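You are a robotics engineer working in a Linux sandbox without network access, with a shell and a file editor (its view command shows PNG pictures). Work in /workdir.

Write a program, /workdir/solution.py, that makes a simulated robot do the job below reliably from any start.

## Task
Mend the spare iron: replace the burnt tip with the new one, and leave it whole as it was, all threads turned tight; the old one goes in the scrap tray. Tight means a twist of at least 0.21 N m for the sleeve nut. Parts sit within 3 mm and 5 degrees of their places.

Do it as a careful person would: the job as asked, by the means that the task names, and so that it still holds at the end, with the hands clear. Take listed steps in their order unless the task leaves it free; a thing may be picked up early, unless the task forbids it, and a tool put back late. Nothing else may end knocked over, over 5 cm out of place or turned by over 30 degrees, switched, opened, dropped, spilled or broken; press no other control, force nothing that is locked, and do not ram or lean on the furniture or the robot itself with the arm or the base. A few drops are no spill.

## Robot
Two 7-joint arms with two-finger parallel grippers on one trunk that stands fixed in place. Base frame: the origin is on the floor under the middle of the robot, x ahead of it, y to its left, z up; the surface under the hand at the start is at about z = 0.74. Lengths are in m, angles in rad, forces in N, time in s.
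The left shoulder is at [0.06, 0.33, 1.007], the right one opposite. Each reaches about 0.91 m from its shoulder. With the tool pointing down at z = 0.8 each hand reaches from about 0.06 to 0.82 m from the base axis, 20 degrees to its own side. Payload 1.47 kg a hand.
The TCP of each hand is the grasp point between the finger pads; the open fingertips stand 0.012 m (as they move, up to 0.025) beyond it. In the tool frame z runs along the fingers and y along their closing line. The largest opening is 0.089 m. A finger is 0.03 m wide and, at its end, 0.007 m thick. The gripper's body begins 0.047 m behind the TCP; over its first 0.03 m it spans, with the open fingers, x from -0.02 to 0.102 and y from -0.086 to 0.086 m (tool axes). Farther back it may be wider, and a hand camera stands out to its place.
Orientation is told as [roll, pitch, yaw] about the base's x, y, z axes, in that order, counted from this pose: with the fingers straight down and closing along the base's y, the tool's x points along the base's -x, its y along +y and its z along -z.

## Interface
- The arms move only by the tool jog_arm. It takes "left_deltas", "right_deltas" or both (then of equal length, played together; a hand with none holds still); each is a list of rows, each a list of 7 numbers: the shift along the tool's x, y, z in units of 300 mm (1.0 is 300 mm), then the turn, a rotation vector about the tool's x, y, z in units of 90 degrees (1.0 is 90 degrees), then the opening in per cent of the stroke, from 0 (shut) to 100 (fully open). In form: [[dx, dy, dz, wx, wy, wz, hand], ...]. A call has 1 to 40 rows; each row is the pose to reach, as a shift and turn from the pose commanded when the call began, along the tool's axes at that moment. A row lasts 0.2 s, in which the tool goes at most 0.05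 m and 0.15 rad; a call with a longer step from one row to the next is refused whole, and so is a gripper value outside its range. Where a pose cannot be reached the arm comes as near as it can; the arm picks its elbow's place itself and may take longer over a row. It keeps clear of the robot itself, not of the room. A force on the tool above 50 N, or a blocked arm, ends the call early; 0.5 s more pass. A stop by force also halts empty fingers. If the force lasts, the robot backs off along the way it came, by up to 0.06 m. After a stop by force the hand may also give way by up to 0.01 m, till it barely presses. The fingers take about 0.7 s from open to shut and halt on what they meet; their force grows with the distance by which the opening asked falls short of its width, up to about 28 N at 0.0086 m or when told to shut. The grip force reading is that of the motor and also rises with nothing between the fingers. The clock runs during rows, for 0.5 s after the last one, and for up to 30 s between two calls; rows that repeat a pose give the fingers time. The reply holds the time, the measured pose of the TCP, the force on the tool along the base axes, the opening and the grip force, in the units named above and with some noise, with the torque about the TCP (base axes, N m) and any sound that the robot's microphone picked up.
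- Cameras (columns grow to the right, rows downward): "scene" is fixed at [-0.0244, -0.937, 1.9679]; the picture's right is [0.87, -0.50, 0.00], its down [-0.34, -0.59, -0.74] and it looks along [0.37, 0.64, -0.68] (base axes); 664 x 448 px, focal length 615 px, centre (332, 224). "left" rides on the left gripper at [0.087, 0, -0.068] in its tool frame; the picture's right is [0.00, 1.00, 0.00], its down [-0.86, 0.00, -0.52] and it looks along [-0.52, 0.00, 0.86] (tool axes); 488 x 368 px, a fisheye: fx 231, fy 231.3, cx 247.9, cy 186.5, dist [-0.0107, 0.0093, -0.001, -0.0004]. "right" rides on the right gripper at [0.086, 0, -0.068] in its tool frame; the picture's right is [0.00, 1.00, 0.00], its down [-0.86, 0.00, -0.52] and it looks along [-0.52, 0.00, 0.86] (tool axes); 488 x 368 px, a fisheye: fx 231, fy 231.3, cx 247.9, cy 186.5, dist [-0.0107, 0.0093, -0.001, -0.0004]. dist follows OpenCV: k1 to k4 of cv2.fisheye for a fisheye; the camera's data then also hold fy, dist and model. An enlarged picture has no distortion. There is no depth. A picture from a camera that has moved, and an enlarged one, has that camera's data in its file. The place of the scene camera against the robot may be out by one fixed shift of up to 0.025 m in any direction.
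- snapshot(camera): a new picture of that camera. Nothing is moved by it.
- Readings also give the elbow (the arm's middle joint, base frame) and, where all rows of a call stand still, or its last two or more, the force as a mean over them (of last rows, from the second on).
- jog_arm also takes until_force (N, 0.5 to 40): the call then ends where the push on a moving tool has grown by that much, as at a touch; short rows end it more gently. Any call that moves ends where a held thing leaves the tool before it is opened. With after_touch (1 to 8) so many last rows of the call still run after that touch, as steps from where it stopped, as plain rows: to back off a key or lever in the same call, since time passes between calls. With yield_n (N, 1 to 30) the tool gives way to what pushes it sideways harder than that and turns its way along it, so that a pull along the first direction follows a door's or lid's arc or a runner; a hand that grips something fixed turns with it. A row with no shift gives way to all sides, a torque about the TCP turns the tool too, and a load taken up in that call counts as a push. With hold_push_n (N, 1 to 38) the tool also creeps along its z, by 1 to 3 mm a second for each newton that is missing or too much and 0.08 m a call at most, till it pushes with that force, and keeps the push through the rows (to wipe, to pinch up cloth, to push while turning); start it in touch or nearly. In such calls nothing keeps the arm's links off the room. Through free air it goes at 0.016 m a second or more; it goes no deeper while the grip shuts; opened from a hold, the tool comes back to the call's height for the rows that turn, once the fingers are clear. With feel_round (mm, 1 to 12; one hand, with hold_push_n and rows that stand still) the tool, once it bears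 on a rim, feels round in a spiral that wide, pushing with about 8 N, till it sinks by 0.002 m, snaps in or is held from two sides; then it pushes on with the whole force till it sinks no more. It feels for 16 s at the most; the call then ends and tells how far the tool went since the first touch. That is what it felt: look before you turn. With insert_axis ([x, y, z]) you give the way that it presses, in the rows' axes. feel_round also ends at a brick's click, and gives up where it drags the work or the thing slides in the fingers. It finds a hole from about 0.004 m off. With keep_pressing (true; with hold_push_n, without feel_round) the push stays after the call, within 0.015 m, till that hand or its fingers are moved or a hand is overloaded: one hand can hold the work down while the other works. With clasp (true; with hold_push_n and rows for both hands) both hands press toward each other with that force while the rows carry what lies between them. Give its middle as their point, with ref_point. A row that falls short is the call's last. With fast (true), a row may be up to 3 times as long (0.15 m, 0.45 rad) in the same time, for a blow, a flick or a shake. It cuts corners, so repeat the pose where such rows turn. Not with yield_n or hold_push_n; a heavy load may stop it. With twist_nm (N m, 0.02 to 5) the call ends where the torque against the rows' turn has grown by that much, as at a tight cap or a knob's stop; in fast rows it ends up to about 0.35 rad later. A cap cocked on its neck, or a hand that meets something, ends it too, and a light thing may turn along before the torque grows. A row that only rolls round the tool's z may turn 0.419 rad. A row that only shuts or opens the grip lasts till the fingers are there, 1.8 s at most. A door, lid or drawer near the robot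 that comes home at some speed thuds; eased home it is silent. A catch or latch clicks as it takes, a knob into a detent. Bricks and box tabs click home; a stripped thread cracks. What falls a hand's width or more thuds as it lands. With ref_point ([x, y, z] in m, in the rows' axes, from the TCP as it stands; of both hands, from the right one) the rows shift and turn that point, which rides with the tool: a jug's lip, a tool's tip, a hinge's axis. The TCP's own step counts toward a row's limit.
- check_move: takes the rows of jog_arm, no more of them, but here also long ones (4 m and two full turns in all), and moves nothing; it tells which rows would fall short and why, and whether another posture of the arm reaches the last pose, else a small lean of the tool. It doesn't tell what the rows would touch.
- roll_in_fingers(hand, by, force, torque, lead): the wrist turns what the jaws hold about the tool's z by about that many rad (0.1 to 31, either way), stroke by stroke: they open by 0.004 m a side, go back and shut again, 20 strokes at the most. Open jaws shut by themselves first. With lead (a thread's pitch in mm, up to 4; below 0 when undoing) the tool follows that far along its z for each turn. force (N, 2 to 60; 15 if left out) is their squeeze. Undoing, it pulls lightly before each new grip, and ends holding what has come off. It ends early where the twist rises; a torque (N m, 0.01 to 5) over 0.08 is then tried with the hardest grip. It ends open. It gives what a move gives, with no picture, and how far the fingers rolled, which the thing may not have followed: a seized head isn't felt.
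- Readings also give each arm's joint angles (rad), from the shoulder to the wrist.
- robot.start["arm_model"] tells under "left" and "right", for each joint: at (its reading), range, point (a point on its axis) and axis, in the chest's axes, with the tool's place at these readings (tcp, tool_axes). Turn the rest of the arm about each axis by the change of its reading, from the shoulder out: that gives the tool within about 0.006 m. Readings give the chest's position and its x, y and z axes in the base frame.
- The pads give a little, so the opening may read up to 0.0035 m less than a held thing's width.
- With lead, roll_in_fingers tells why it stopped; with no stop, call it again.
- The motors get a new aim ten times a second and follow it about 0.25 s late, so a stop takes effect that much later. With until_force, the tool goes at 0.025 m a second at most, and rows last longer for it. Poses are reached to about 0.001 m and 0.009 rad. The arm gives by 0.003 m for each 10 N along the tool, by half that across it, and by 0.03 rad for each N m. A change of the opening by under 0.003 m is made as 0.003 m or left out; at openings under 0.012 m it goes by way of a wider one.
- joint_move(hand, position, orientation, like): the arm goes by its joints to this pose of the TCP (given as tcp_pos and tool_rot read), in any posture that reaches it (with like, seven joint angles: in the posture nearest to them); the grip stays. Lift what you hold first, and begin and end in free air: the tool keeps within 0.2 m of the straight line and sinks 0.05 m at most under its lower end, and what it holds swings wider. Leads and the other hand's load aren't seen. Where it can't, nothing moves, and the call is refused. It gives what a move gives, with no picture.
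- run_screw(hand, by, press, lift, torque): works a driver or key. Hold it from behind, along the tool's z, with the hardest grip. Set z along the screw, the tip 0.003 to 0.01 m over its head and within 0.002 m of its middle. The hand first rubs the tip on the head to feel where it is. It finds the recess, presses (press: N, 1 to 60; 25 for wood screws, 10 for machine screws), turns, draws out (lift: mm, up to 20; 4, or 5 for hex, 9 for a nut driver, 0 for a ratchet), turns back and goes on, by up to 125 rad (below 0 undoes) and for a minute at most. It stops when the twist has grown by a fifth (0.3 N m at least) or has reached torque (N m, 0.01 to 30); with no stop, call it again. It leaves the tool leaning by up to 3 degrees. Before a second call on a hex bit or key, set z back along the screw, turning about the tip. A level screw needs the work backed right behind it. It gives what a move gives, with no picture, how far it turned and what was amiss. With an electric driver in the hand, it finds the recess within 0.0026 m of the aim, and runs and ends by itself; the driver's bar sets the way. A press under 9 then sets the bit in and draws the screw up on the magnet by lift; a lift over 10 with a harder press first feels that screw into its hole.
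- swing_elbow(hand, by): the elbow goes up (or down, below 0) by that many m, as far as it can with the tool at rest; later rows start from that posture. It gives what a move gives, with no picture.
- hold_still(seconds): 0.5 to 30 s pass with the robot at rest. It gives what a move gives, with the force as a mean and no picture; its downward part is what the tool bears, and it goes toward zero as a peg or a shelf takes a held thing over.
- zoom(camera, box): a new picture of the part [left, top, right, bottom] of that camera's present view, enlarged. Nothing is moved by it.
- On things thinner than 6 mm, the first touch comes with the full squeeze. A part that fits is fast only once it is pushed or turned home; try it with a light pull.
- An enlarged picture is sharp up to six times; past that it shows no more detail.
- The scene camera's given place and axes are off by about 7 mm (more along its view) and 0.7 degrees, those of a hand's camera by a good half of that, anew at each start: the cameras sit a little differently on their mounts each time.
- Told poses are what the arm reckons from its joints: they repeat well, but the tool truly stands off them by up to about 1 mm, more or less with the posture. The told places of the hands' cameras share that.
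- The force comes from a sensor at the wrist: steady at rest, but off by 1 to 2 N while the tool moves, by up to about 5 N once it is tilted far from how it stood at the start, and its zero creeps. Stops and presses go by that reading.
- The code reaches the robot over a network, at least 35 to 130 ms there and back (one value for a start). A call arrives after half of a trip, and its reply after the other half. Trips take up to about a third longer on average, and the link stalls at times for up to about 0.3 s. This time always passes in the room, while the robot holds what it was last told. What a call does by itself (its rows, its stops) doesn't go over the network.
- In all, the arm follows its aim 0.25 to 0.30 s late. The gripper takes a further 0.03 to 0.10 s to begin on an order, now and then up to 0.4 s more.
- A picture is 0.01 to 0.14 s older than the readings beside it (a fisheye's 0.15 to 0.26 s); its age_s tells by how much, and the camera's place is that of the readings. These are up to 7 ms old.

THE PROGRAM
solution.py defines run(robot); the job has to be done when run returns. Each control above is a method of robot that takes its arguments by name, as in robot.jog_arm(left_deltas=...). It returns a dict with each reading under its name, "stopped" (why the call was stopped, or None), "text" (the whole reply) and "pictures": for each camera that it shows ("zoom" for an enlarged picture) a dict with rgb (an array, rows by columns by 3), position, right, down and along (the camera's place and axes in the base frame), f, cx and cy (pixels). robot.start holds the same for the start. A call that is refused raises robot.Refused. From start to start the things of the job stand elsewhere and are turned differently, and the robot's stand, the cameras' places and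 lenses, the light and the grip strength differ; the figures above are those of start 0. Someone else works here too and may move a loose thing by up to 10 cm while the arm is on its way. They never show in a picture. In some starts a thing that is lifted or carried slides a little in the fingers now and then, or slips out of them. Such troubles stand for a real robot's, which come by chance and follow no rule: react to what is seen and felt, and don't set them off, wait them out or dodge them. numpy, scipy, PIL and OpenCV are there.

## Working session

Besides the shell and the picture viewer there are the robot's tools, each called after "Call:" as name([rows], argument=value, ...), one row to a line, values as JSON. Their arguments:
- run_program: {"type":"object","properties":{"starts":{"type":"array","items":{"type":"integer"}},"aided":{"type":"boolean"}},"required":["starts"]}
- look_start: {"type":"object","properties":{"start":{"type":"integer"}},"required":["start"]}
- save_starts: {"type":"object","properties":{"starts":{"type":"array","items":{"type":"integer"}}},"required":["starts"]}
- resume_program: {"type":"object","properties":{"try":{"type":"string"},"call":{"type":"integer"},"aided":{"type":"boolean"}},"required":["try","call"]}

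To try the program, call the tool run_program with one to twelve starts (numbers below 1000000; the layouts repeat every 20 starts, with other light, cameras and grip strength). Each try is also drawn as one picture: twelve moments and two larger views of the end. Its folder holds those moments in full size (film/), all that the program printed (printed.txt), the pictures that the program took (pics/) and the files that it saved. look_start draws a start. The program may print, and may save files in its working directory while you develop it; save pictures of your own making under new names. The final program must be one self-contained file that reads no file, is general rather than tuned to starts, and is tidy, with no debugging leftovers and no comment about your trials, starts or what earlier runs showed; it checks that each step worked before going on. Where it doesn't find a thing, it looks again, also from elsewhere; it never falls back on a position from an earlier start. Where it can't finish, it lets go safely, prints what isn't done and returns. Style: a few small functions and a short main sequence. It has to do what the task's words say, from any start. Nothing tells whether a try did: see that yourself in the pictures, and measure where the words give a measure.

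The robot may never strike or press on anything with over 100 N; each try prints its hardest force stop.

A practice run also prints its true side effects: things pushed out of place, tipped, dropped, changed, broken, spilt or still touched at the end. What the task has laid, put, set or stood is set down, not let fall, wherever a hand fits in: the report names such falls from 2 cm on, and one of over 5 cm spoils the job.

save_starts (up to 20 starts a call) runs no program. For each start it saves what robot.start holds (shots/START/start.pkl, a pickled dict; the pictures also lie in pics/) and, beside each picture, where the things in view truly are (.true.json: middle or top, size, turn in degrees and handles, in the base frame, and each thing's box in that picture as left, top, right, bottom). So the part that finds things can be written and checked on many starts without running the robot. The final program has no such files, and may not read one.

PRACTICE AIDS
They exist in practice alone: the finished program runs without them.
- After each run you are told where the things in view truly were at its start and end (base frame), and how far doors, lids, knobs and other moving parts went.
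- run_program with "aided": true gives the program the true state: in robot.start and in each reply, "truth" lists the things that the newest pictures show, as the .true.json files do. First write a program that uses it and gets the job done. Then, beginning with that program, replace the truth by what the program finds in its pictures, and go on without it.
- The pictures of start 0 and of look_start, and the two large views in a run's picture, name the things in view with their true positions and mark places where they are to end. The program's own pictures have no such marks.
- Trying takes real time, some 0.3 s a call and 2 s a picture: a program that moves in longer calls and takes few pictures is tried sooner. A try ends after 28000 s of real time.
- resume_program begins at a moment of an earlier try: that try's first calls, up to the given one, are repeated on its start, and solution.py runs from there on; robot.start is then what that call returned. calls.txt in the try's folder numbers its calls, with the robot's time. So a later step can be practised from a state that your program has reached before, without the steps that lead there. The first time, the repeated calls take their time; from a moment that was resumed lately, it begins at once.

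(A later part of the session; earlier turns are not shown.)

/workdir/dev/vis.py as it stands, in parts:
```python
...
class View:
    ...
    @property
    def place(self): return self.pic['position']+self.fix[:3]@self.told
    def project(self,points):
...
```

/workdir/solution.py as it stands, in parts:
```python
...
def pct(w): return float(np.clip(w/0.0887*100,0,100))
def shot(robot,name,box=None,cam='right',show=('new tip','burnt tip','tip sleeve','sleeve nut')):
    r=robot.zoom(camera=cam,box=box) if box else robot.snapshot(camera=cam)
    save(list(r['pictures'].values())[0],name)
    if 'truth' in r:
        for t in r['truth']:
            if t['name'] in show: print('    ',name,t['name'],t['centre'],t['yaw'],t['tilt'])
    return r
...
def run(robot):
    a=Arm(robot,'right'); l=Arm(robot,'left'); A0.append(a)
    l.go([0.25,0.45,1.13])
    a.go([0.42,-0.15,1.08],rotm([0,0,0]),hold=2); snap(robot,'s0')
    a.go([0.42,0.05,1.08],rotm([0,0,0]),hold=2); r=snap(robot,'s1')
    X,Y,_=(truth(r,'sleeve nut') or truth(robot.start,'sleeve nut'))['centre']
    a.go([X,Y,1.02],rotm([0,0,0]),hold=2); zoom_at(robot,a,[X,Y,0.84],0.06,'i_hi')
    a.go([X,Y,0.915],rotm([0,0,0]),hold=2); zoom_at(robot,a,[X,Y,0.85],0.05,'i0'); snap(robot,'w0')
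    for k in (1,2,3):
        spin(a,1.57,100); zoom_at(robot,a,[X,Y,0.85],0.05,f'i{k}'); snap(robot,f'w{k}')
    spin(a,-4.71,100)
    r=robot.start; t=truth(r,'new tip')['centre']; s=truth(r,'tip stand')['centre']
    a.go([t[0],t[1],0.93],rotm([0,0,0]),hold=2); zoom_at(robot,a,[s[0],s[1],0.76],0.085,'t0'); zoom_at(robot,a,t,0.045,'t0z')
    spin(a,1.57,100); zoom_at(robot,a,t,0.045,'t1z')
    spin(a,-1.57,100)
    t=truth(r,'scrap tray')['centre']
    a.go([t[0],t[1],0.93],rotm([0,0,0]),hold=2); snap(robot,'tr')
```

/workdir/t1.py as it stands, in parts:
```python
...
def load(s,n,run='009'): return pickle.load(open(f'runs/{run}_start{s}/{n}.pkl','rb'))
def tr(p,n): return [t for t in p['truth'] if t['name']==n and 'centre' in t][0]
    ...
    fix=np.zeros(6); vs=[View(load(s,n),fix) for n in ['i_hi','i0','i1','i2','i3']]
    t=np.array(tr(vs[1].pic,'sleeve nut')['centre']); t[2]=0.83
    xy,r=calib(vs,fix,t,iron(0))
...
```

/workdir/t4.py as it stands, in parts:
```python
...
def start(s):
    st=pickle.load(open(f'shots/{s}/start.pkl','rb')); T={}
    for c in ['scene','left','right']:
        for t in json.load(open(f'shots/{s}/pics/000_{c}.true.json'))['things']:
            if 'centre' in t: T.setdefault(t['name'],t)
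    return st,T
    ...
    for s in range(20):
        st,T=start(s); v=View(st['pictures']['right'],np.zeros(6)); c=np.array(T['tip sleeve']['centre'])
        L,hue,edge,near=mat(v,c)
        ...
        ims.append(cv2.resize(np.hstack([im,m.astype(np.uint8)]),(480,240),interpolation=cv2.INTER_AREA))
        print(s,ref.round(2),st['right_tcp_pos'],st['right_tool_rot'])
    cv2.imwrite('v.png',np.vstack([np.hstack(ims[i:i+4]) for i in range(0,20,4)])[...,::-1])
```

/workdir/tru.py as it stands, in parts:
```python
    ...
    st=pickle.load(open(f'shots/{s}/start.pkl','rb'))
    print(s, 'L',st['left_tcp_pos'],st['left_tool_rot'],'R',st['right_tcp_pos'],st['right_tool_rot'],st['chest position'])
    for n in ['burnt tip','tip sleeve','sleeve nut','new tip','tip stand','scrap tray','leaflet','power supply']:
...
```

View /workdir/v.png

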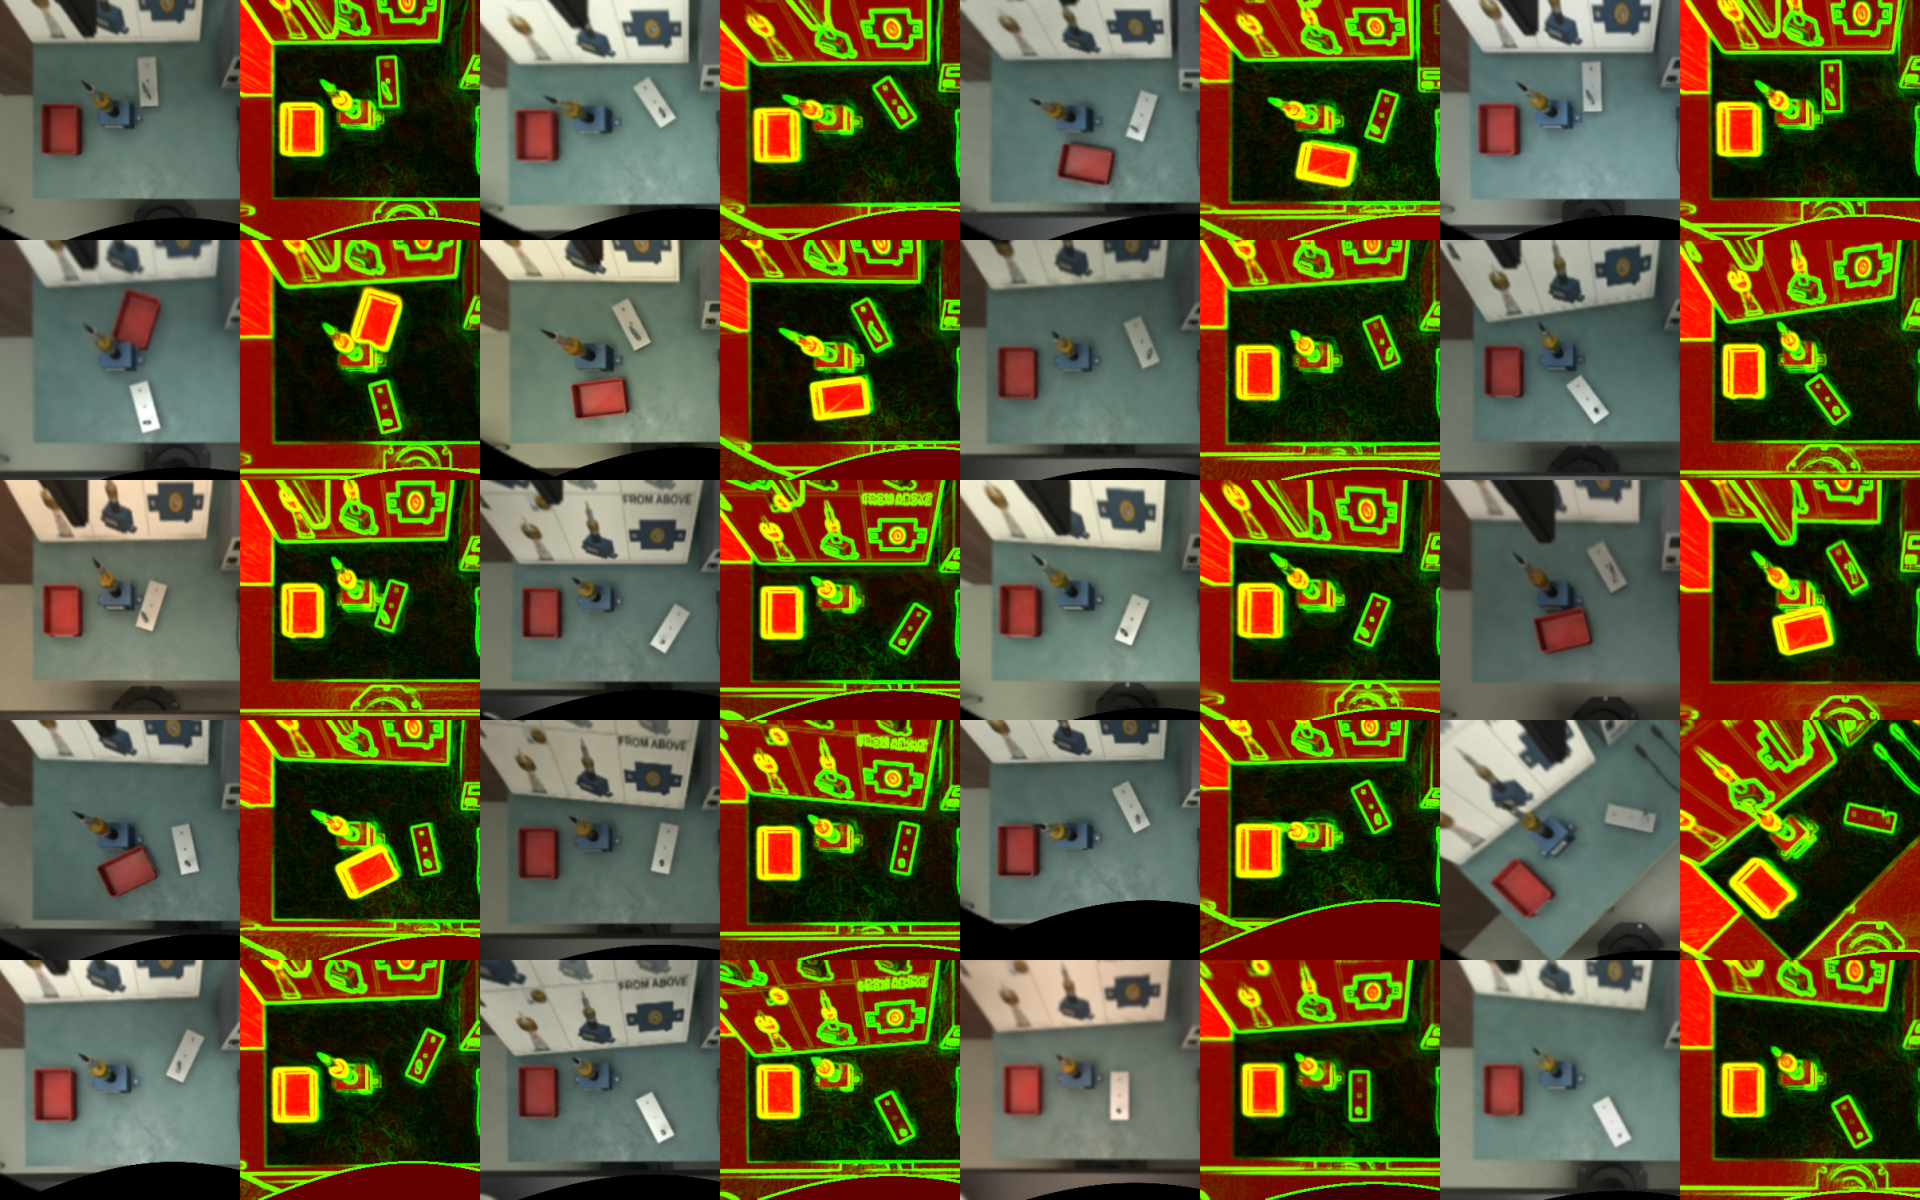

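```bash
cd /workdir; cat > dev/core.py <<'E'
"""Mend the spare iron: nut and sleeve off, burnt tip into the tray, new tip on, sleeve and nut back."""
from collections import namedtuple

import cv2
import numpy as np
from scipy import ndimage
from scipy.optimize import least_squares
from scipy.spatial.transform import Rotation

UP = np.array([0.0, 0.0, 1.0])
TABLE, PLATE, TRAY_FLOOR, SEAT, THREAD_END = 0.74, 0.752, 0.744, 0.83, 0.8214
TRAVEL, OVERVIEW = 0.955, 1.06
PINCH = 0.014
PITCH, STROKE, TIGHT = 0.001, 4.5, 0.31

# Profiles are (height, radius) in mm; width is what the jaws read, grip the height at which they pinch.
Part = namedtuple("Part", "name profile width grip")
NUT = Part("sleeve nut", [(0, 0), (0, 14.85), (13.75, 14.85), (14.8, 13.95), (14.8, 7.7)], 0.0299, 0.014)
SLEEVE = Part("sleeve", [(0, 0), (0, 9.55), (2.15, 9.55), (2.15, 7.3), (39.25, 7.3), (41, 6.15), (41, 4.45)],
              0.0145, 0.024)
NEW_TIP = Part("new tip", [(0, 0), (0, 5.4), (36.85, 5.4), (37.8, 4.7), (42.6, 4.7), (62, 0.7), (62, 0)],
               0.0107, 0.027)
OLD_TIP = NEW_TIP._replace(name="burnt tip")
IRON = [(-8.65, 0), (-8.65, 14.85), (5.1, 14.85), (6.15, 13.95), (6.15, 7.3), (39.25, 7.3), (41, 6.15),
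        (41, 4.6), (42.6, 4.7), (62, 0.7), (62, 0)]
# Fingers, linkage, body and camera as boxes in the tool frame.
HAND_BOXES = np.array([[[-0.016, -0.036, -0.01], [0.016, 0.036, 0.025]],
                       [[-0.02, -0.065, -0.047], [0.02, 0.065, -0.005]],
                       [[-0.04, -0.086, -0.2], [0.045, 0.086, -0.047]],
                       [[0.04, -0.045, -0.11], [0.11, 0.045, -0.047]]])


class Trouble(Exception):
    """A step did not work."""


def unit(v):
    return v / np.maximum(np.linalg.norm(v, axis=-1, keepdims=True), 1e-12)


def span(half, step):
    return np.arange(-round(half / step), round(half / step) + 1) * step


def grid(*axes):
    return np.stack(np.meshgrid(*axes, indexing="ij"), -1).reshape(-1, len(axes))


def at(point, z):
    return np.array([point[0], point[1], z])


def sheet(centre, z, half=0.36, step=0.002):
    """A level square of points, laid out like a picture."""
    side = span(half, step)
    return at(centre, z) + grid(side, side, [0]).reshape(len(side), len(side), 3)


def attitude(yaw, tilt=0.0):
    """Tool axes as columns; a positive tilt raises the camera's side."""
    return Rotation.from_euler("yz", [tilt, yaw]).as_matrix() @ np.diag([-1.0, 1.0, -1.0])


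def yaw_range(point):
    """The yaws that the right wrist can take over a point."""
    bearing = np.arctan2(point[1] + 0.33, point[0] - 0.06)
    return bearing - 5.85, bearing - 0.45


class View:
    """A hand camera's picture; fix is the shift and turn by which the camera sits off its told place."""

    def __init__(self, picture, fix):
        self.picture, self.fix = picture, fix
        self.told = np.array([picture["right"], picture["down"], picture["along"]], float)
        self.fisheye = picture.get("model") == "fisheye"
        smooth = cv2.GaussianBlur(picture["rgb"].astype(np.float32), (0, 0), 0.8 if self.fisheye else 1.2)
        self.light = np.log(smooth + 12)
        self.hue = self.light - self.light.mean(2, keepdims=True)
        across, down = (cv2.Sobel(self.light, cv2.CV_32F, *d, scale=1 / 8) for d in ((1, 0), (0, 1)))
        field = ((across + 1j * down) ** 2).mean(2)
        field /= cv2.dilate(np.abs(field), np.ones((3, 3))) + 0.02 ** 2
        self.edges = np.dstack([field.real, field.imag]).astype(np.float32)

    @property
    def axes(self):
        return Rotation.from_rotvec(self.fix[3:]).as_matrix() @ self.told

    @property
    def eye(self):
        return self.picture["position"] + self.fix[:3] @ self.told

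    def project(self, points):
        """Pixels as complex numbers."""
        q, lens = (points - self.eye) @ self.axes.T, self.picture
        if self.fisheye:
            radius = np.hypot(q[..., 0], q[..., 1]) + 1e-9
            angle = np.arctan2(radius, q[..., 2])
            scale = angle * np.polyval([*lens["dist"][::-1], 1], angle ** 2) / radius
        else:
            scale = 1 / np.maximum(q[..., 2], 1e-3)
        return (lens["cx"] + lens["f"] * scale * q[..., 0]
                + 1j * (lens["cy"] + lens.get("fy", lens["f"]) * scale * q[..., 1]))

    def sample(self, image, points):
        pixels = self.project(points).astype(np.complex64) - (0.5 + 0.5j)
        return cv2.remap(image, pixels.real.copy(), pixels.imag.copy(), cv2.INTER_LINEAR)

    def match(self, profile, foot, shifts, axis=UP):
        """Where among the shifts the picture's edges follow a turned part's outline best, and how well."""
        points, tangents = outline(profile, foot, axis, self.eye)
        turn = -np.exp(2j * np.angle(self.project(points + 1e-4 * tangents) - self.project(points)))
        normals = np.c_[turn.real, turn.imag].astype(np.float32) / len(turn)
        scores = np.concatenate([np.tensordot(self.sample(self.edges, points + some[:, None]), normals)
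                                 for some in np.array_split(shifts, len(shifts) // 2000 + 1)])
        return foot + shifts[scores.argmax()], scores.max()

    def find(self, profile, foot, half, axis=UP):
        for reach, step in ((half, 0.0007), (0.001, 0.0002)):
            foot, score = self.match(profile, foot, grid(span(reach, step), span(reach, step), [0]), axis)
        return foot, score


def outline(profile, foot, axis, eye, gap=0.0015):
    """Points and tangents of the silhouette and the rims of a turned part, as seen from the eye."""
    corners = np.array(profile) / 1000
    walls = np.diff(corners, axis=0)
    eye_height = (eye - foot) @ axis
    toward = eye - foot - eye_height * axis
    distance = np.linalg.norm(toward) + 1e-9
    frame = np.array([toward / distance, np.cross(axis, toward / distance), axis])
    points, tangents = [], []
    for i, (rise, flare) in enumerate(walls):
        count = round(rise / gap)
        for height, radius in corners[i] + np.outer((np.arange(count) + 0.5) / max(count, 1), walls[i]):
            cos = (radius + flare / rise * (eye_height - height)) / distance
            for sin in np.array([-1, 1]) * np.sqrt(1 - cos * cos) if abs(cos) < 1 else ():
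                points.append([radius * cos, radius * sin, height])
                tangents.append([flare * cos, flare * sin, rise])
        height, radius = corners[i]
        convex = walls[i - 1, 1] * rise > walls[i - 1, 0] * flare
        for angle in np.linspace(0, 2 * np.pi, int(2 * np.pi * radius / gap), endpoint=False):
            facing = walls[i - 1:i + 1] @ [distance * np.cos(angle) - radius, height - eye_height] > 0
            if facing.any() if convex else facing.all():
                points.append([radius * np.cos(angle), radius * np.sin(angle), height])
                tangents.append([-np.sin(angle), np.cos(angle), 0])
    points = np.array(points)
    rays = points + np.linspace(0.001, 0.06, 30)[:, None, None] * unit([distance, 0, eye_height] - points)
    solid = np.interp(rays[..., 2], *corners[1:corners[:, 0].argmax() + 1].T, 0, 0)
    seen = (np.hypot(rays[..., 0], rays[..., 1]) > solid - 0.0005).all(0)
    return foot + points[seen] @ frame, unit(np.array(tangents))[seen] @ frame


class Hand:
    """The right hand. pos and rot reckon the commanded pose, which the readings only scatter around."""

    def __init__(self, robot):
        self.robot, self.reply = robot, robot.start
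        self.pos, self.rot = self.measured()
        self.yaw, self.tilt = self.reply["right_tool_rot"][2], 0.0
        self.opening, self.doubt = self.reply["right_gripper_width"], 1.0
        self.fix, self.lens = np.zeros(6), robot.start["pictures"]["right"]
        self.mount = (self.lens["position"] - self.pos) @ self.rot
        self.mount_axes = View(self.lens, self.fix).told @ self.rot
        self.held, self.hold = None, np.zeros(3)

    def measured(self):
        rot = Rotation.from_euler("xyz", self.reply["right_tool_rot"]).as_matrix() @ attitude(0)
        return np.array(self.reply["right_tcp_pos"]), rot

    def jog(self, steps, **options):
        """Play rows of (shift, turn) in the tool's axes; tells whether the call was stopped."""
        percent = float(np.clip(self.opening / 0.089 * 100, 0, 100))
        rows = [[*map(float, shift / 0.3), *map(float, turn / (np.pi / 2)), percent] for shift, turn in steps]
        self.reply = self.robot.jog_arm(right_deltas=rows, **options)
        pos, rot = self.measured()
        stopped = bool(self.reply["stopped"])
        if stopped or "hold_push_n" in options:
            self.pos, self.rot, self.doubt = pos, rot, 4.0
        else:
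            self.pos = self.pos + self.rot @ steps[-1][0]
            self.rot = self.rot @ Rotation.from_rotvec(steps[-1][1]).as_matrix()
            if pos[2] > 0.9 or self.opening > self.reply["right_gripper_width"] - 0.001:
                gain = self.doubt / (self.doubt + 1)
                self.pos += gain * (pos - self.pos)
                self.rot = Rotation.from_matrix([self.rot, rot]).mean([1 - gain, gain]).as_matrix()
                self.doubt = gain + 0.03
        if self.held and self.reply["right_gripper_width"] < self.held.width - 0.005:
            lost, self.held = self.held, None
            raise Trouble(f"the {lost.name} slipped out of the fingers")
        return stopped

    def move(self, pos, yaw=None, tilt=None, step=0.04, rest=0, **options):
        """Go straight to a pose, in rows of the given length, and rest there for some rows."""
        if yaw is not None and abs(yaw - self.yaw) > 1.0:
            self.move(self.pos, tilt=0.0)
            self.roll(self.yaw - yaw)
        self.yaw, self.tilt = self.yaw if yaw is None else yaw, self.tilt if tilt is None else tilt
        shift = (pos - self.pos) @ self.rot
        turn = Rotation.from_matrix(self.rot.T @ attitude(self.yaw, self.tilt)).as_rotvec()
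        count = int(np.clip(max(np.linalg.norm(shift) / step, np.linalg.norm(turn) / 0.13) + 1, 1, 40 - rest))
        shares = np.minimum(np.arange(1, count + rest + 1) / count, 1)
        return self.jog([(share * shift, share * turn) for share in shares], **options)

    def roll(self, angle, sink=0.0, **options):
        """Turn about the tool's z; a positive angle tightens."""
        count = int(abs(angle) / 0.41) + 1
        self.yaw -= angle
        stopped = self.jog([(UP * sink * k / count, UP * angle * k / count) for k in range(1, count + 1)], **options)
        if stopped:
            low = self.yaw + angle / 2 - np.pi
            self.yaw = low + (self.reply["right_tool_rot"][2] - low) % (2 * np.pi)
        return stopped

    def travel(self, pos, yaw=None, tilt=0.0):
        """Go up, across and down again, above everything that stands on the bench."""
        if self.pos[2] < TRAVEL - 0.01:
            self.move(at(self.pos, TRAVEL))
        yaw = np.clip(self.yaw if yaw is None else yaw, *yaw_range(pos))
        if self.move(at(pos, max(pos[2], TRAVEL)), yaw, tilt, rest=2):
            raise Trouble("the arm was stopped on its way")
        if pos[2] < TRAVEL and self.move(pos, rest=2, step=0.03):
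            raise Trouble("the arm was stopped on its way down")

    def feel(self, z, force=4.0, step=0.0025):
        """Go up or down gently; tells whether something was in the way."""
        return self.move(at(self.pos, z), step=step, until_force=force)

    def grip(self, opening):
        self.opening = opening
        self.jog([(np.zeros(3), np.zeros(3))] * 2)
        return self.reply["right_gripper_width"]

    def release(self):
        part, self.held = self.held, None
        self.grip(part.width + 0.014)
        self.feel(self.pos[2] + 0.05, 6.0, 0.005)

    def glance(self):
        return View(self.robot.snapshot(camera="right")["pictures"]["right"], self.fix)

    def zoom(self, point, half):
        """An enlarged picture of what lies within half of the point."""
        pos, rot = self.measured()
        eye, axes = pos + rot @ self.mount, self.mount_axes @ rot.T
        aim = View({**self.lens, "position": eye, **dict(zip(("right", "down", "along"), axes))}, self.fix)
        middle, reach = aim.project(point), max(41, self.lens["f"] * half / np.linalg.norm(point - eye))
        height, width = self.lens["rgb"].shape[:2]
        box = np.clip(np.array([middle.real, middle.imag] * 2) + reach * np.array([-1, -1, 1, 1]),
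                      0, [width, height] * 2)
        return View(self.robot.zoom(camera="right", box=[int(v) for v in box])["pictures"]["zoom"], self.fix)


def peaks(score, cells, count, apart):
    """The places of the highest scores, some way apart."""
    score = score.copy()
    for _ in range(count):
        best = cells.reshape(-1, 3)[score.argmax()]
        score[np.linalg.norm(cells - best, axis=-1) < apart] = -np.inf
        yield best


def iron_guesses(views):
    """Places where every view shows brass at the nut's height over blue at the block's, best first."""
    middle = np.mean([view.eye for view in views], 0) + [0.1, 0, 0]
    cells, score = sheet(middle, SEAT), np.inf
    for view in views:
        red, green, blue = np.moveaxis(view.hue - np.median(view.hue, (0, 1)), 2, 0)
        brass = cv2.blur(view.sample(np.clip(np.minimum(red, green) - blue, 0, 0.6), cells), (13, 13))
        block = cv2.blur(view.sample(np.clip(blue - red - 0.2, 0, 0.3), sheet(middle, 0.772)), (35, 35))
        score = np.minimum(score, brass * (block + 0.02))
    return peaks(score, cells, 3, 0.03)


def calibrate(views, iron):
    """Fit the iron's axis and the camera's fix to where the iron appears in views from all round."""
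    seen = []
    for view in views:
        foot, _ = view.find(IRON, iron, 0.012)
        shifts = grid(span(0.001, 0.0002), span(0.001, 0.0002), span(0.008, 0.001))
        foot, _ = view.match(IRON, foot, shifts @ np.array([[1, 0, 0], [0, 1, 0], unit(foot - view.eye)]))
        seen.append((foot - view.eye) @ view.axes.T)

    def misfit(x):
        views[0].fix[:] = x[2:]
        errors = [(at(x, SEAT) - view.eye) @ view.axes.T - ray for view, ray in zip(views, seen)]
        errors = [(error - 0.85 * (error @ ray) * ray) / 0.0002 for error, ray in zip(errors, unit(np.array(seen)))]
        return np.concatenate([x[2:5] / 0.004, x[5:] / 0.007, *errors])

    fit = least_squares(misfit, np.r_[iron[:2], np.zeros(6)], x_scale=1e-3, loss="soft_l1", f_scale=2)
    return at(fit.x, SEAT), np.abs(misfit(fit.x)[6:]).max() * 0.0002


def find_iron(hand):
    """The point on the iron's axis where the tip sits; calibrates the camera on it."""
    for x, y in ((0.42, -0.05), (0.42, 0.14), (0.45, -0.3), (0.3, 0.0)):
        views = []
        for side in (-0.08, 0.08):
            hand.travel(np.array([x, y + side, OVERVIEW]), 0.0)
            views.append(hand.glance())
        for guess in iron_guesses(views):
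            hand.travel(at(guess, 1.02), 0.0)
            close = [hand.zoom(guess + 0.01 * UP, 0.06)]
            guess, score = close[0].find(IRON, guess, 0.02)
            if score < 0.3:
                continue
            low, high = yaw_range(guess)
            for yaw in np.linspace(high, high - STROKE, 4):
                hand.move(at(guess, 0.93), yaw, rest=2)
                close.append(hand.zoom(guess + 0.02 * UP, 0.05))
            iron, error = calibrate(close, guess)
            if error < 0.001:
                return iron
            hand.fix[:] = 0
    raise Trouble("the iron was not found")


def rectangle(length, width, yaw, step=0.002):
    side = span(0.085, step)
    along, across = np.meshgrid(side, side, indexing="ij")
    turned = (along + 1j * across) * np.exp(-1j * yaw)
    return ((np.abs(turned.real) < length / 2) & (np.abs(turned.imag) < width / 2)).astype(np.float32)


def best_rectangle(inside, outside, cells, length, width):
    """Middle, long direction and score of the rectangle that has one mask within it and lacks the other round it."""
    found = []
    for yaw in np.arange(0, np.pi, 0.06):
        core = rectangle(length, width, yaw)
        rim = rectangle(length + 0.02, width + 0.02, yaw) - core
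        score = (cv2.filter2D(inside.astype(np.float32), -1, core / core.sum())
                 - cv2.filter2D(outside.astype(np.float32), -1, rim / rim.sum()))
        found.append((cells.reshape(-1, 3)[score.argmax()], np.array([np.cos(yaw), np.sin(yaw), 0]), score.max()))
    return max(found, key=lambda item: item[2])


class Bench:
    """What is known of the bench: the iron, the bare mat, what is tall, and where the loose parts stand."""

    def __init__(self, hand, iron):
        self.hand, self.iron, self.cells = hand, iron, sheet(iron, TABLE)
        self.places = {}
        self.range = np.linalg.norm(self.cells - at(iron, TABLE), axis=-1)
        low = self.range < 0.06
        for side in (0.06, -0.12):
            view = self.overview(iron + [0, side, 0])
            low |= self.bare(view) | ndimage.binary_dilation(self.red(view, self.cells), iterations=4)
        tall = ~ndimage.binary_fill_holes(ndimage.binary_closing(np.pad(low, 8, "edge"), iterations=6))[8:-8, 8:-8]
        edge = self.cells[::5, ::5][tall[::5, ::5]]
        self.tall = np.concatenate([edge + UP * height for height in (0.03, 0.07, 0.11)])
        self.floor = ~tall

    def overview(self, point):
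        self.hand.travel(at(point, OVERVIEW), 0.0)
        return self.hand.glance()

    def tint(self, view, cells):
        """The hue at the cells, counted from the mat's."""
        mat = np.median(view.sample(view.hue, self.cells)[self.range < 0.2], 0)
        return cv2.GaussianBlur(view.sample(view.hue, cells), (0, 0), 1.0) - mat

    def bare(self, view):
        return np.linalg.norm(self.tint(view, self.cells), axis=-1) < 0.065

    def red(self, view, cells):
        tint = self.tint(view, cells)
        return ndimage.binary_opening(tint[..., 0] - tint[..., 1:].max(-1) > 0.6, iterations=4)

    def find_tray(self, view):
        cells = sheet(self.iron, 0.762)
        red = self.red(view, cells)
        middle, _, score = best_rectangle(red, red, cells, 0.12, 0.084)
        return middle if score > 0.6 else None

    def find_stand(self, view):
        """The two places where the tip may stand on the grey plate."""
        cells = sheet(self.iron, PLATE)
        tint = np.linalg.norm(self.tint(view, cells), axis=-1)
        grey = (tint > 0.065) & (tint < 0.25)
        middle, along, score = best_rectangle(grey & self.floor, grey, cells, 0.12, 0.046)
        return [middle + along * peg for peg in (-0.04, 0, 0.04)] if score > 0.4 else []

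    def risk(self, tcp, rot, ignore=None):
        """How much of the hand comes too near to what stands around."""
        posts = [(self.iron, 0.016, 0.152), (self.iron, 0.05, 0.037)]
        posts += [(foot, part.width / 2, foot[2] - TABLE + part.profile[-1][0] / 1000)
                  for name, (part, foot) in self.places.items() if name != ignore]
        ring = np.array([[np.cos(a), np.sin(a), 0] for a in np.arange(12) * np.pi / 6])
        known = np.concatenate([at(foot, TABLE + z) + radius * ring
                                for foot, radius, top in posts for z in np.arange(top, 0, -0.012)])
        total = 0.0
        for points, weight in ((known, 10), (self.tall[np.linalg.norm(self.tall - tcp, axis=1) < 0.22], 1)):
            local = ((points - tcp) @ rot)[:, None]
            gaps = np.linalg.norm(local - np.clip(local, HAND_BOXES[:, 0], HAND_BOXES[:, 1]), axis=-1).min(1)
            total += weight * (np.maximum(1 - gaps / 0.025, 0) ** 2).sum()
        return total

    def best_yaw(self, pinch, tilt=0.0, ignore=None, wish=0.0):
        """The yaw with the least risk for fingers that pinch at a point, and that risk."""
        costs = []
        for yaw in np.linspace(*yaw_range(pinch), 28):
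            rot = attitude(yaw, tilt)
            costs.append((self.risk(pinch - PINCH * rot[:, 2], rot, ignore) + 0.3 * abs(yaw - wish), yaw))
        return min(costs)[::-1]

    def free_spot(self, part):
        """A place on the bare mat with room for the hand."""
        view = self.overview(self.iron)
        room = ndimage.distance_transform_edt(ndimage.binary_closing(self.bare(view), iterations=1)) * 0.002
        reach = np.linalg.norm(self.cells[..., :2] - [0.06, -0.33], axis=-1)
        score = np.where((reach < 0.67) & (reach > 0.3) & (room > 0.035), np.minimum(room, 0.07) - 0.2 * self.range, -1)
        if score.max() == -1:
            raise Trouble(f"there is no room to put the {part.name} down")
        spots = [spot for spot in peaks(score, self.cells, 6, 0.03) if score[(self.cells == spot).all(-1)] > -1]
        return min(spots, key=lambda spot: round(self.best_yaw(spot + part.grip * UP)[1] / 3))

    def search(self, part):
        """Look over the bench for a loose part; remembers where it stands."""
        for shift in ([0, -0.05, 0], [-0.06, -0.15, 0], [0.03, 0.08, 0]):
            view = self.overview(self.iron + shift)
            if part is NEW_TIP:
                pegs = self.find_stand(view)
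                if pegs:
                    self.hand.travel(at(pegs[1], TRAVEL), 0.0)
                    view = self.hand.zoom(pegs[1] + 0.02 * UP, 0.08)
                found = [view.find(part.profile, peg, 0.01) for peg in pegs]
            else:
                last = self.places[part.name][1]
                view = self.hand.zoom(last, 0.14)
                tiles = grid(span(0.12, 0.03), span(0.12, 0.03), [0])
                found = [view.find(part.profile, last + tile, 0.015) for tile in tiles]
            foot, score = max(found, key=lambda item: item[1], default=(None, 0))
            if score > 0.3:
                self.places[part.name] = part, foot
                return
        raise Trouble(f"the {part.name} was not found")


def grasp(hand, part, foot):
    """Come down round an upright part and shut the fingers on it."""
    if hand.feel(foot[2] + part.grip - PINCH * hand.rot[2, 2], step=0.005):
        raise Trouble(f"the fingers met something on their way to the {part.name}")
    pos, rot = hand.measured()
    if abs(hand.grip(0) - part.width) > 0.003:
        hand.grip(part.width + 0.02)
        raise Trouble(f"the fingers did not get the {part.name}")
    hand.held, hand.hold = part, (foot - pos) @ rot * [1, 0, 1]


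def hover(hand, part, foot, yaw, tilt=0.0):
    """Bring the open fingers just over an upright part."""
    hand.opening = part.width + 0.02
    top = 0.892 if foot[2] > 0.8 else foot[2] + part.profile[-1][0] / 1000
    hand.travel(at(foot - PINCH * attitude(yaw, tilt)[:, 2], top + 0.04), yaw, tilt)


def pick(hand, bench, part):
    """Take a part from where it stands on the bench."""
    for _ in range(4):
        if part.name not in bench.places:
            bench.search(part)
        foot = bench.places[part.name][1]
        hover(hand, part, foot, bench.best_yaw(foot + part.grip * UP, ignore=part.name)[0])
        foot, score = hand.zoom(foot + 0.02 * UP, 0.045).find(part.profile, foot, 0.006)
        if score > 0.33:
            hand.move(at(foot, hand.pos[2]))
            grasp(hand, part, foot)
            hand.feel(hand.pos[2] + 0.02, 12.0, 0.004)
            del bench.places[part.name]
            return
        bench.search(part)
    raise Trouble(f"the {part.name} could not be picked up")


def pull_off(hand, bench, part, tilt=0.0):
    """Draw the sleeve or the tip off the iron."""
    hover(hand, part, bench.iron, yaw_range(bench.iron)[1] - 0.3, tilt)
    grasp(hand, part, bench.iron)
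    if hand.feel(hand.pos[2] + 0.07, 12.0, 0.004):
        raise Trouble(f"the {part.name} does not come off")


def park(hand, bench):
    """Stand the held part on the mat."""
    part = hand.held
    for _ in range(3):
        spot = bench.free_spot(part)
        yaw, _ = bench.best_yaw(spot + part.grip * UP)
        tcp = spot - attitude(yaw) @ hand.hold
        hand.travel(tcp + 0.07 * UP, yaw)
        hand.feel(tcp[2] + 0.012, step=0.005) or hand.feel(tcp[2] - 0.008, 3.0, 0.0015)
        if hand.reply["stopped"] and hand.measured()[0][2] < tcp[2] + 0.009:
            bench.places[part.name] = part, spot
            return hand.release()
    raise Trouble(f"the {part.name} could not be put down")


def unscrew(hand, bench):
    """Undo the nut stroke by stroke, pulling lightly, and lift it off."""
    high = yaw_range(bench.iron)[1]
    foot = at(bench.iron, THREAD_END)
    hover(hand, NUT, foot, high - STROKE)
    for stroke in range(16):
        foot[2] = THREAD_END + min(stroke * STROKE / (2 * np.pi), 6) * PITCH
        grasp(hand, NUT, foot)
        hand.roll(-STROKE, -STROKE / (2 * np.pi) * PITCH)
        if stroke > 4 and not hand.feel(hand.pos[2] + 0.006, 5.0, 0.001):
            hand.feel(hand.pos[2] + 0.07, 12.0, 0.004)
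            return
        hand.held = None
        hand.grip(NUT.width + 0.009)
        hand.roll(STROKE)
        hand.move(at(bench.iron, hand.pos[2]))
    raise Trouble("the nut does not come off")


def scrap(hand, bench, tilt):
    """Lay the held tip down in the tray."""
    for shift in ([0, 0.05, 0], [0, -0.1, 0], [-0.08, 0.1, 0]):
        tray = bench.find_tray(bench.overview(bench.iron + shift))
        if tray is None:
            continue
        pinch = at(tray, TRAY_FLOOR + 0.017)
        yaw, _ = bench.best_yaw(pinch, tilt, wish=np.mean(yaw_range(pinch)))
        tcp = pinch - PINCH * attitude(yaw, tilt)[:, 2]
        hand.travel(tcp + 0.08 * UP, yaw, tilt)
        hand.feel(tcp[2] + 0.012, step=0.005) or hand.feel(tcp[2] - 0.008, 3.0, 0.0015)
        if hand.measured()[0][2] < tcp[2] + 0.009:
            hand.move(hand.pos + 0.001 * UP)
            return hand.release()
    raise Trouble("the tray was not found")


def fit(hand, bench, seat):
    """Lower the held part over the iron till its foot is at the seat, feeling round where it catches."""
    part = hand.held
    yaw = yaw_range(bench.iron)[1]
    tcp = at(bench.iron, seat) - attitude(yaw) @ hand.hold
    for _ in range(3):
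        hand.travel(at(tcp, TRAVEL), yaw)
        hand.move(at(tcp, TRAVEL - 0.01), rest=1)
        for _ in range(3):
            hand.feel(tcp[2] - 0.004)
            if hand.measured()[0][2] < tcp[2] + 0.006:
                return
            hand.jog([(np.zeros(3), np.zeros(3))] * 3, hold_push_n=6, feel_round=4)
        hand.feel(TRAVEL, 12.0, 0.005)
    raise Trouble(f"the {part.name} does not go on")


def twist(hand):
    """The torque with which the nut resists tightening."""
    return np.median([hand.robot.hold_still(seconds=0.5)["right_torque"][2] for _ in range(5)])


def screw_on(hand, bench):
    """Run the nut down with a light grip, then tighten it in small steps."""
    high = yaw_range(bench.iron)[1]
    hand.held = None
    for stroke in range(16):
        hand.grip(NUT.width - 0.004)
        if hand.roll(STROKE, STROKE / (2 * np.pi) * PITCH, twist_nm=0.1):
            hand.grip(NUT.width + 0.009)
            idle = twist(hand)
            hand.grip(0)
            for _ in range(10):
                hand.roll(0.07)
                if twist(hand) - idle > TIGHT:
                    hand.held = NUT
                    return hand.release()
        hand.grip(NUT.width + 0.009)
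        hand.roll(hand.yaw - high)
        hand.move(at(bench.iron, max(hand.pos[2], THREAD_END + NUT.grip + PINCH)), high)
    raise Trouble("the nut does not get tight")


def park_left(robot):
    pos = np.array(robot.start["left_tcp_pos"])
    rot = Rotation.from_euler("xyz", robot.start["left_tool_rot"]).as_matrix() @ attitude(0)
    shift = (np.array([0.25, 0.45, 1.13]) - pos) @ rot
    count = int(np.linalg.norm(shift) / 0.04) + 1
    robot.jog_arm(left_deltas=[[*map(float, shift * k / count / 0.3), 0, 0, 0, 100] for k in range(1, count + 1)])


def run(robot):
    hand = Hand(robot)
    try:
        park_left(robot)
        bench = Bench(hand, find_iron(hand))
        bench.search(NEW_TIP)
        unscrew(hand, bench)
        park(hand, bench)
        pull_off(hand, bench, SLEEVE)
        park(hand, bench)
        pull_off(hand, bench, OLD_TIP, -0.6)
        scrap(hand, bench, 0.56)
        for part in (NEW_TIP, SLEEVE):
            pick(hand, bench, part)
            fit(hand, bench, SEAT)
            hand.release()
        pick(hand, bench, NUT)
        fit(hand, bench, THREAD_END + 0.006)
        screw_on(hand, bench)
        hand.travel(at(bench.iron, TRAVEL), 0.0)
        print("score", hand.zoom(bench.iron + 0.02 * UP, 0.05).find(IRON, bench.iron, 0.002)[1])
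    except Trouble as trouble:
        print("Not done:", trouble)
    hand.move(at(hand.pos, OVERVIEW))
E
cat > dev/hooks.py <<'E'


# ---------------- development hooks ----------------
import time as _time, traceback as _tb, functools as _ft, pickle as _pk
_LOG = open('log.txt', 'w', buffering=1)
_N = [0]
_SHOW = ('new tip', 'burnt tip', 'tip sleeve', 'sleeve nut', 'tip stand', 'scrap tray')
def _log(*a): print(*a, file=_LOG)
def _fmt(v):
    if isinstance(v, np.ndarray): return str(v.round(4).tolist()) if v.size < 10 else 'arr'
    if isinstance(v, Part): return v.name
    if isinstance(v, (float, np.floating)): return f'{v:.4g}'
    if isinstance(v, (tuple, list)): return '(' + ','.join(_fmt(x) for x in v[:4]) + ')'
    if isinstance(v, (int, str, bool, np.bool_, type(None))): return str(v)
    return '.'
class _Spy:
    def __init__(s, r): s._r = r; s.start = r.start; s.Refused = r.Refused; s.seen = {}
    def __getattr__(s, name):
        def call(**kw):
            _N[0] += 1
            r = getattr(s._r, name)(**kw)
            o = {k: v for k, v in kw.items() if not k.endswith('deltas')}
            rows = kw.get('right_deltas')
            if 'right_tcp_pos' in r:
                _log(f" #{_N[0]} {name[:4]} t{r['clock']:.0f}", f"n{len(rows)} g{rows[-1][6]:.0f}" if rows else '', o or '', 'p', *r['right_tcp_pos'], 'r', *r['right_tool_rot'], 'F', *r.get('right_mean force', r['right_contact_force']), 'T', r['right_torque'][2], 'w', r['right_gripper_width'], r['right_grasp_force'], 'q7', r['right_joint angles'][6], ('| ' + r['stopped'][:110]) if r['stopped'] else '',
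                     *[l[:150] for l in r['text'].split('\n') if not l.startswith(('clock', 'left_', 'right_', 'chest', 'stopped'))])
            else:
                _log(f" #{_N[0]} {name}", o, r['text'][:300].replace('\n', ' / ') if name == 'check_move' else '')
                for p in r.get('pictures', {}).values(): _pk.dump({**p, 'truth': r.get('truth')}, open(f'p{_N[0]:03d}.pkl', 'wb'))
            for t in r.get('truth') or []:
                if t['name'] in _SHOW and 'centre' in t:
                    now = np.array([*t['centre'], t['tilt'] / 2000]); old = s.seen.get(t['name'])
                    if old is None or np.abs(now - old).max() > 0.0012:
                        _log('      TRUE', t['name'], t['centre'], 'tilt', t['tilt'], 'yaw', t['yaw']); s.seen[t['name']] = now
            return r
        return call
def _wrap(f, name):
    @_ft.wraps(f)
    def g(*a, **k):
        loud = name not in _QUIET
        if loud: _log('>>', name, *[x for x in map(_fmt, a) if x != '.'])
        try: r = f(*a, **k)
        except Trouble as e: _log('!!', name, e); raise
        if r is not None: _log('<<', name, _fmt(r), _fmt(a[0][0].fix) if name == 'calibrate' else '')
        return r
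    return g
_QUIET = ('find', 'best_yaw', 'twist', 'calibrate', 'best_rectangle')
for _n in 'find_iron calibrate best_rectangle grasp pick pull_off park unscrew scrap fit twist screw_on stand_up tighten take seated'.split():
    if _n in globals(): globals()[_n] = _wrap(globals()[_n], _n)
for _c, _ns in ((View, 'find'), (Bench, 'best_yaw free_spot search')):
    for _n in _ns.split():
        if hasattr(_c, _n): setattr(_c, _n, _wrap(getattr(_c, _n), _n))
_run = run
def run(robot):
    try: _run(_Spy(robot))
    except Exception: _tb.print_exc(); _log(_tb.format_exc())
E
cat > build.sh <<'E'
cat dev/core.py dev/hooks.py > solution.py && python -m py_compile solution.py
E
cat > t5.py <<'E'
import sys,pickle,time,json; sys.path.insert(0,'dev')
from core import *
from t4 import start
from t1 import load,tr
for s in [0,4,5,8,11,15,17,18]:
    fix=np.zeros(6); vs=[View(load(s,n),fix) for n in ['s0','s1']]
    t=np.array(tr(vs[1].picture,'sleeve nut')['centre']); t0=time.time()
    g=list(iron_guesses(vs)); print(s,[((x-t)[:2]*1000).round().tolist() for x in g],end=' ')
    cl=[View(load(s,n),fix) for n in ['i_hi','i0','i1','i2','i3']]
    gs,sc=cl[0].find(IRON,g[0],0.02); iron,err=calibrate(cl,gs); print(round(sc,2),((iron-t)*1000).round(1),round(err*1000,2),round(time.time()-t0,1))
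class FH:
    def __init__(s,v): s.v=v
    def travel(s,*a): pass
    def glance(s): return s.v
ims=[]
for s in range(20):
    st,T=start(s); v=View(st['pictures']['right'],np.zeros(6)); c=at(T['tip sleeve']['centre'],SEAT); t0=time.time()
    b=Bench(FH(v),c); tray=b.find_tray(v); pegs=b.find_stand(v)
    nt=np.array(T['new tip']['centre']); b.places['new tip']=(NEW_TIP,at(nt,PLATE))
    sp=b.free_spot(NUT); b.places['nut']=(NUT,sp)
    y1=b.best_yaw(sp+NUT.grip*UP,ignore='nut'); y2=b.best_yaw(at(nt,PLATE+.027),ignore='new tip'); p=at(tray,.761); y3=b.best_yaw(p,.56,wish=np.mean(yaw_range(p)))
    print(s,((tray-T['scrap tray']['centre'])[:2]*1000).round(),min(np.linalg.norm((p-nt)[:2]) for p in pegs).round(4),np.round([y1,y2,y3],1).tolist(),round(time.time()-t0,1))
    im=np.clip(np.exp(v.sample(v.light,b.cells))-12,0,255).astype(np.uint8); im[~b.floor]//=2; im[~b.bare(v)&b.floor,2]=255
    im=im[::-1,::-1].copy(); px=lambda p:(int(180-(p[1]-c[1])/.002),int(180-(p[0]-c[0])/.002))
    for p,y in((sp,y1),(nt,y2),(tray,y3)):
        cv2.circle(im,px(p),4,(255,255,0),-1); cv2.line(im,px(p),px(p+0.1*attitude(y[0])[:,0]),(255,255,0),1)
    ims.append(im)
cv2.imwrite('v.png',np.vstack([np.hstack(ims[i:i+5]) for i in range(0,20,5)])[...,::-1])
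E
python t5.py
```

```text
0 [[1.0, -1.0], [205.0, -121.0], [199.0, 125.0]] 0.55 [0.5 0.4 1. ] 0.26 1.4
4 [[-2.0, -7.0], [216.0, -159.0], [202.0, 93.0]] 0.57 [-0.7  0.6  1. ] 0.4 0.9
5 [[-3.0, -3.0], [207.0, -123.0], [213.0, 131.0]] 0.55 [-0.6  1.   1. ] 0.17 0.9
8 [[-1.0, -2.0], [179.0, -6.0], [163.0, -128.0]] 0.48 [-0.8  0.   1. ] 0.15 1.0
11 [[-4.0, -1.0], [224.0, 9.0], [288.0, 99.0]] 0.64 [-1.3  1.5  1. ] 0.3 0.9
15 [[-6.0, 1.0], [90.0, 95.0], [2.0, 181.0]] 0.59 [-1.  -0.3  1. ] 0.14 0.8
17 [[-1.0, 2.0], [105.0, -134.0], [113.0, -4.0]] 0.52 [-0.3  0.8  1. ] 0.13 0.9
18 [[4.0, -1.0], [158.0, -123.0], [168.0, -3.0]] 0.57 [-0.8 -0.6  1. ] 0.15 1.0
0 [ 5. -8.] 0.0039 [[-5.2, 1.6], [-4.1, 1.5], [-2.8, 3.5]] 5.2
1 [-7.  8.] 0.0062 [[0.1, 0.6], [0.0, 0.0], [-2.5, 1.1]] 5.1
2 [-3. -3.] 0.005 [[-0.3, 1.2], [0.1, 0.0], [-1.6, 11.7]] 5.2
3 [7. 2.] 0.0051 [[-5.1, 1.9], [-4.2, 1.3], [-2.8, 1.6]] 5.3
4 [ 0. -7.] 0.0085 [[-0.9, 1.0], [-3.3, 4.1], [-1.4, 11.7]] 5.3
5 [-2.  1.] 0.0021 [[-0.1, 0.0], [-3.5, 1.1], [-3.2, 12.5]] 5.1
6 [-3.  6.] 0.003 [[0.2, 0.5], [-0.2, 0.1], [-2.7, 0.3]] 5.1
7 [ -1. -10.] 0.0075 [[-2.3, 0.7], [-3.0, 0.9], [-2.8, 2.3]] 5.6
8 [ 1. -8.] 0.0035 [[-4.1, 1.2], [-5.3, 2.1], [-2.8, 2.4]] 5.2
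9 [-1. -4.] 0.0045 [[-2.4, 7.3], [-2.5, 0.8], [-2.8, 1.9]] 5.4
10 [ 1. -2.] 0.0016 [[-2.6, 1.8], [-1.1, 0.3], [-2.6, 3.0]] 5.1
11 [-3. -3.] 0.005 [[-4.8, 1.4], [-0.2, 0.1], [-3.0, 28.2]] 5.2
12 [ 2. -4.] 0.0047 [[0.2, 0.1], [0.1, 0.0], [-2.9, 30.7]] 5.4
13 [-3.  2.] 0.0024 [[-1.8, 1.0], [0.1, 0.0], [-2.7, 0.3]] 5.3
14 [7. 6.] 0.0046 [[-4.5, 8.7], [0.1, 0.0], [-2.6, 1.6]] 5.2
15 [-1.  3.] 0.0051 [[-2.7, 0.8], [-2.3, 0.7], [-1.9, 0.4]] 5.2
16 [-5. 16.] 0.0058 [[-0.8, 2.5], [-0.0, 0.0], [-2.6, 0.6]] 5.2
17 [1. 4.] 0.0022 [[-2.4, 6.1], [-3.1, 0.9], [-2.8, 0.5]] 5.5
18 [ 5. -8.] 0.0045 [[-0.1, 16.2], [-0.9, 0.3], [-2.9, 3.6]] 5.3
19 [ 5. -8.] 0.0035 [[-0.0, 0.2], [-3.2, 1.1], [-2.9, 3.4]] 5.1
```

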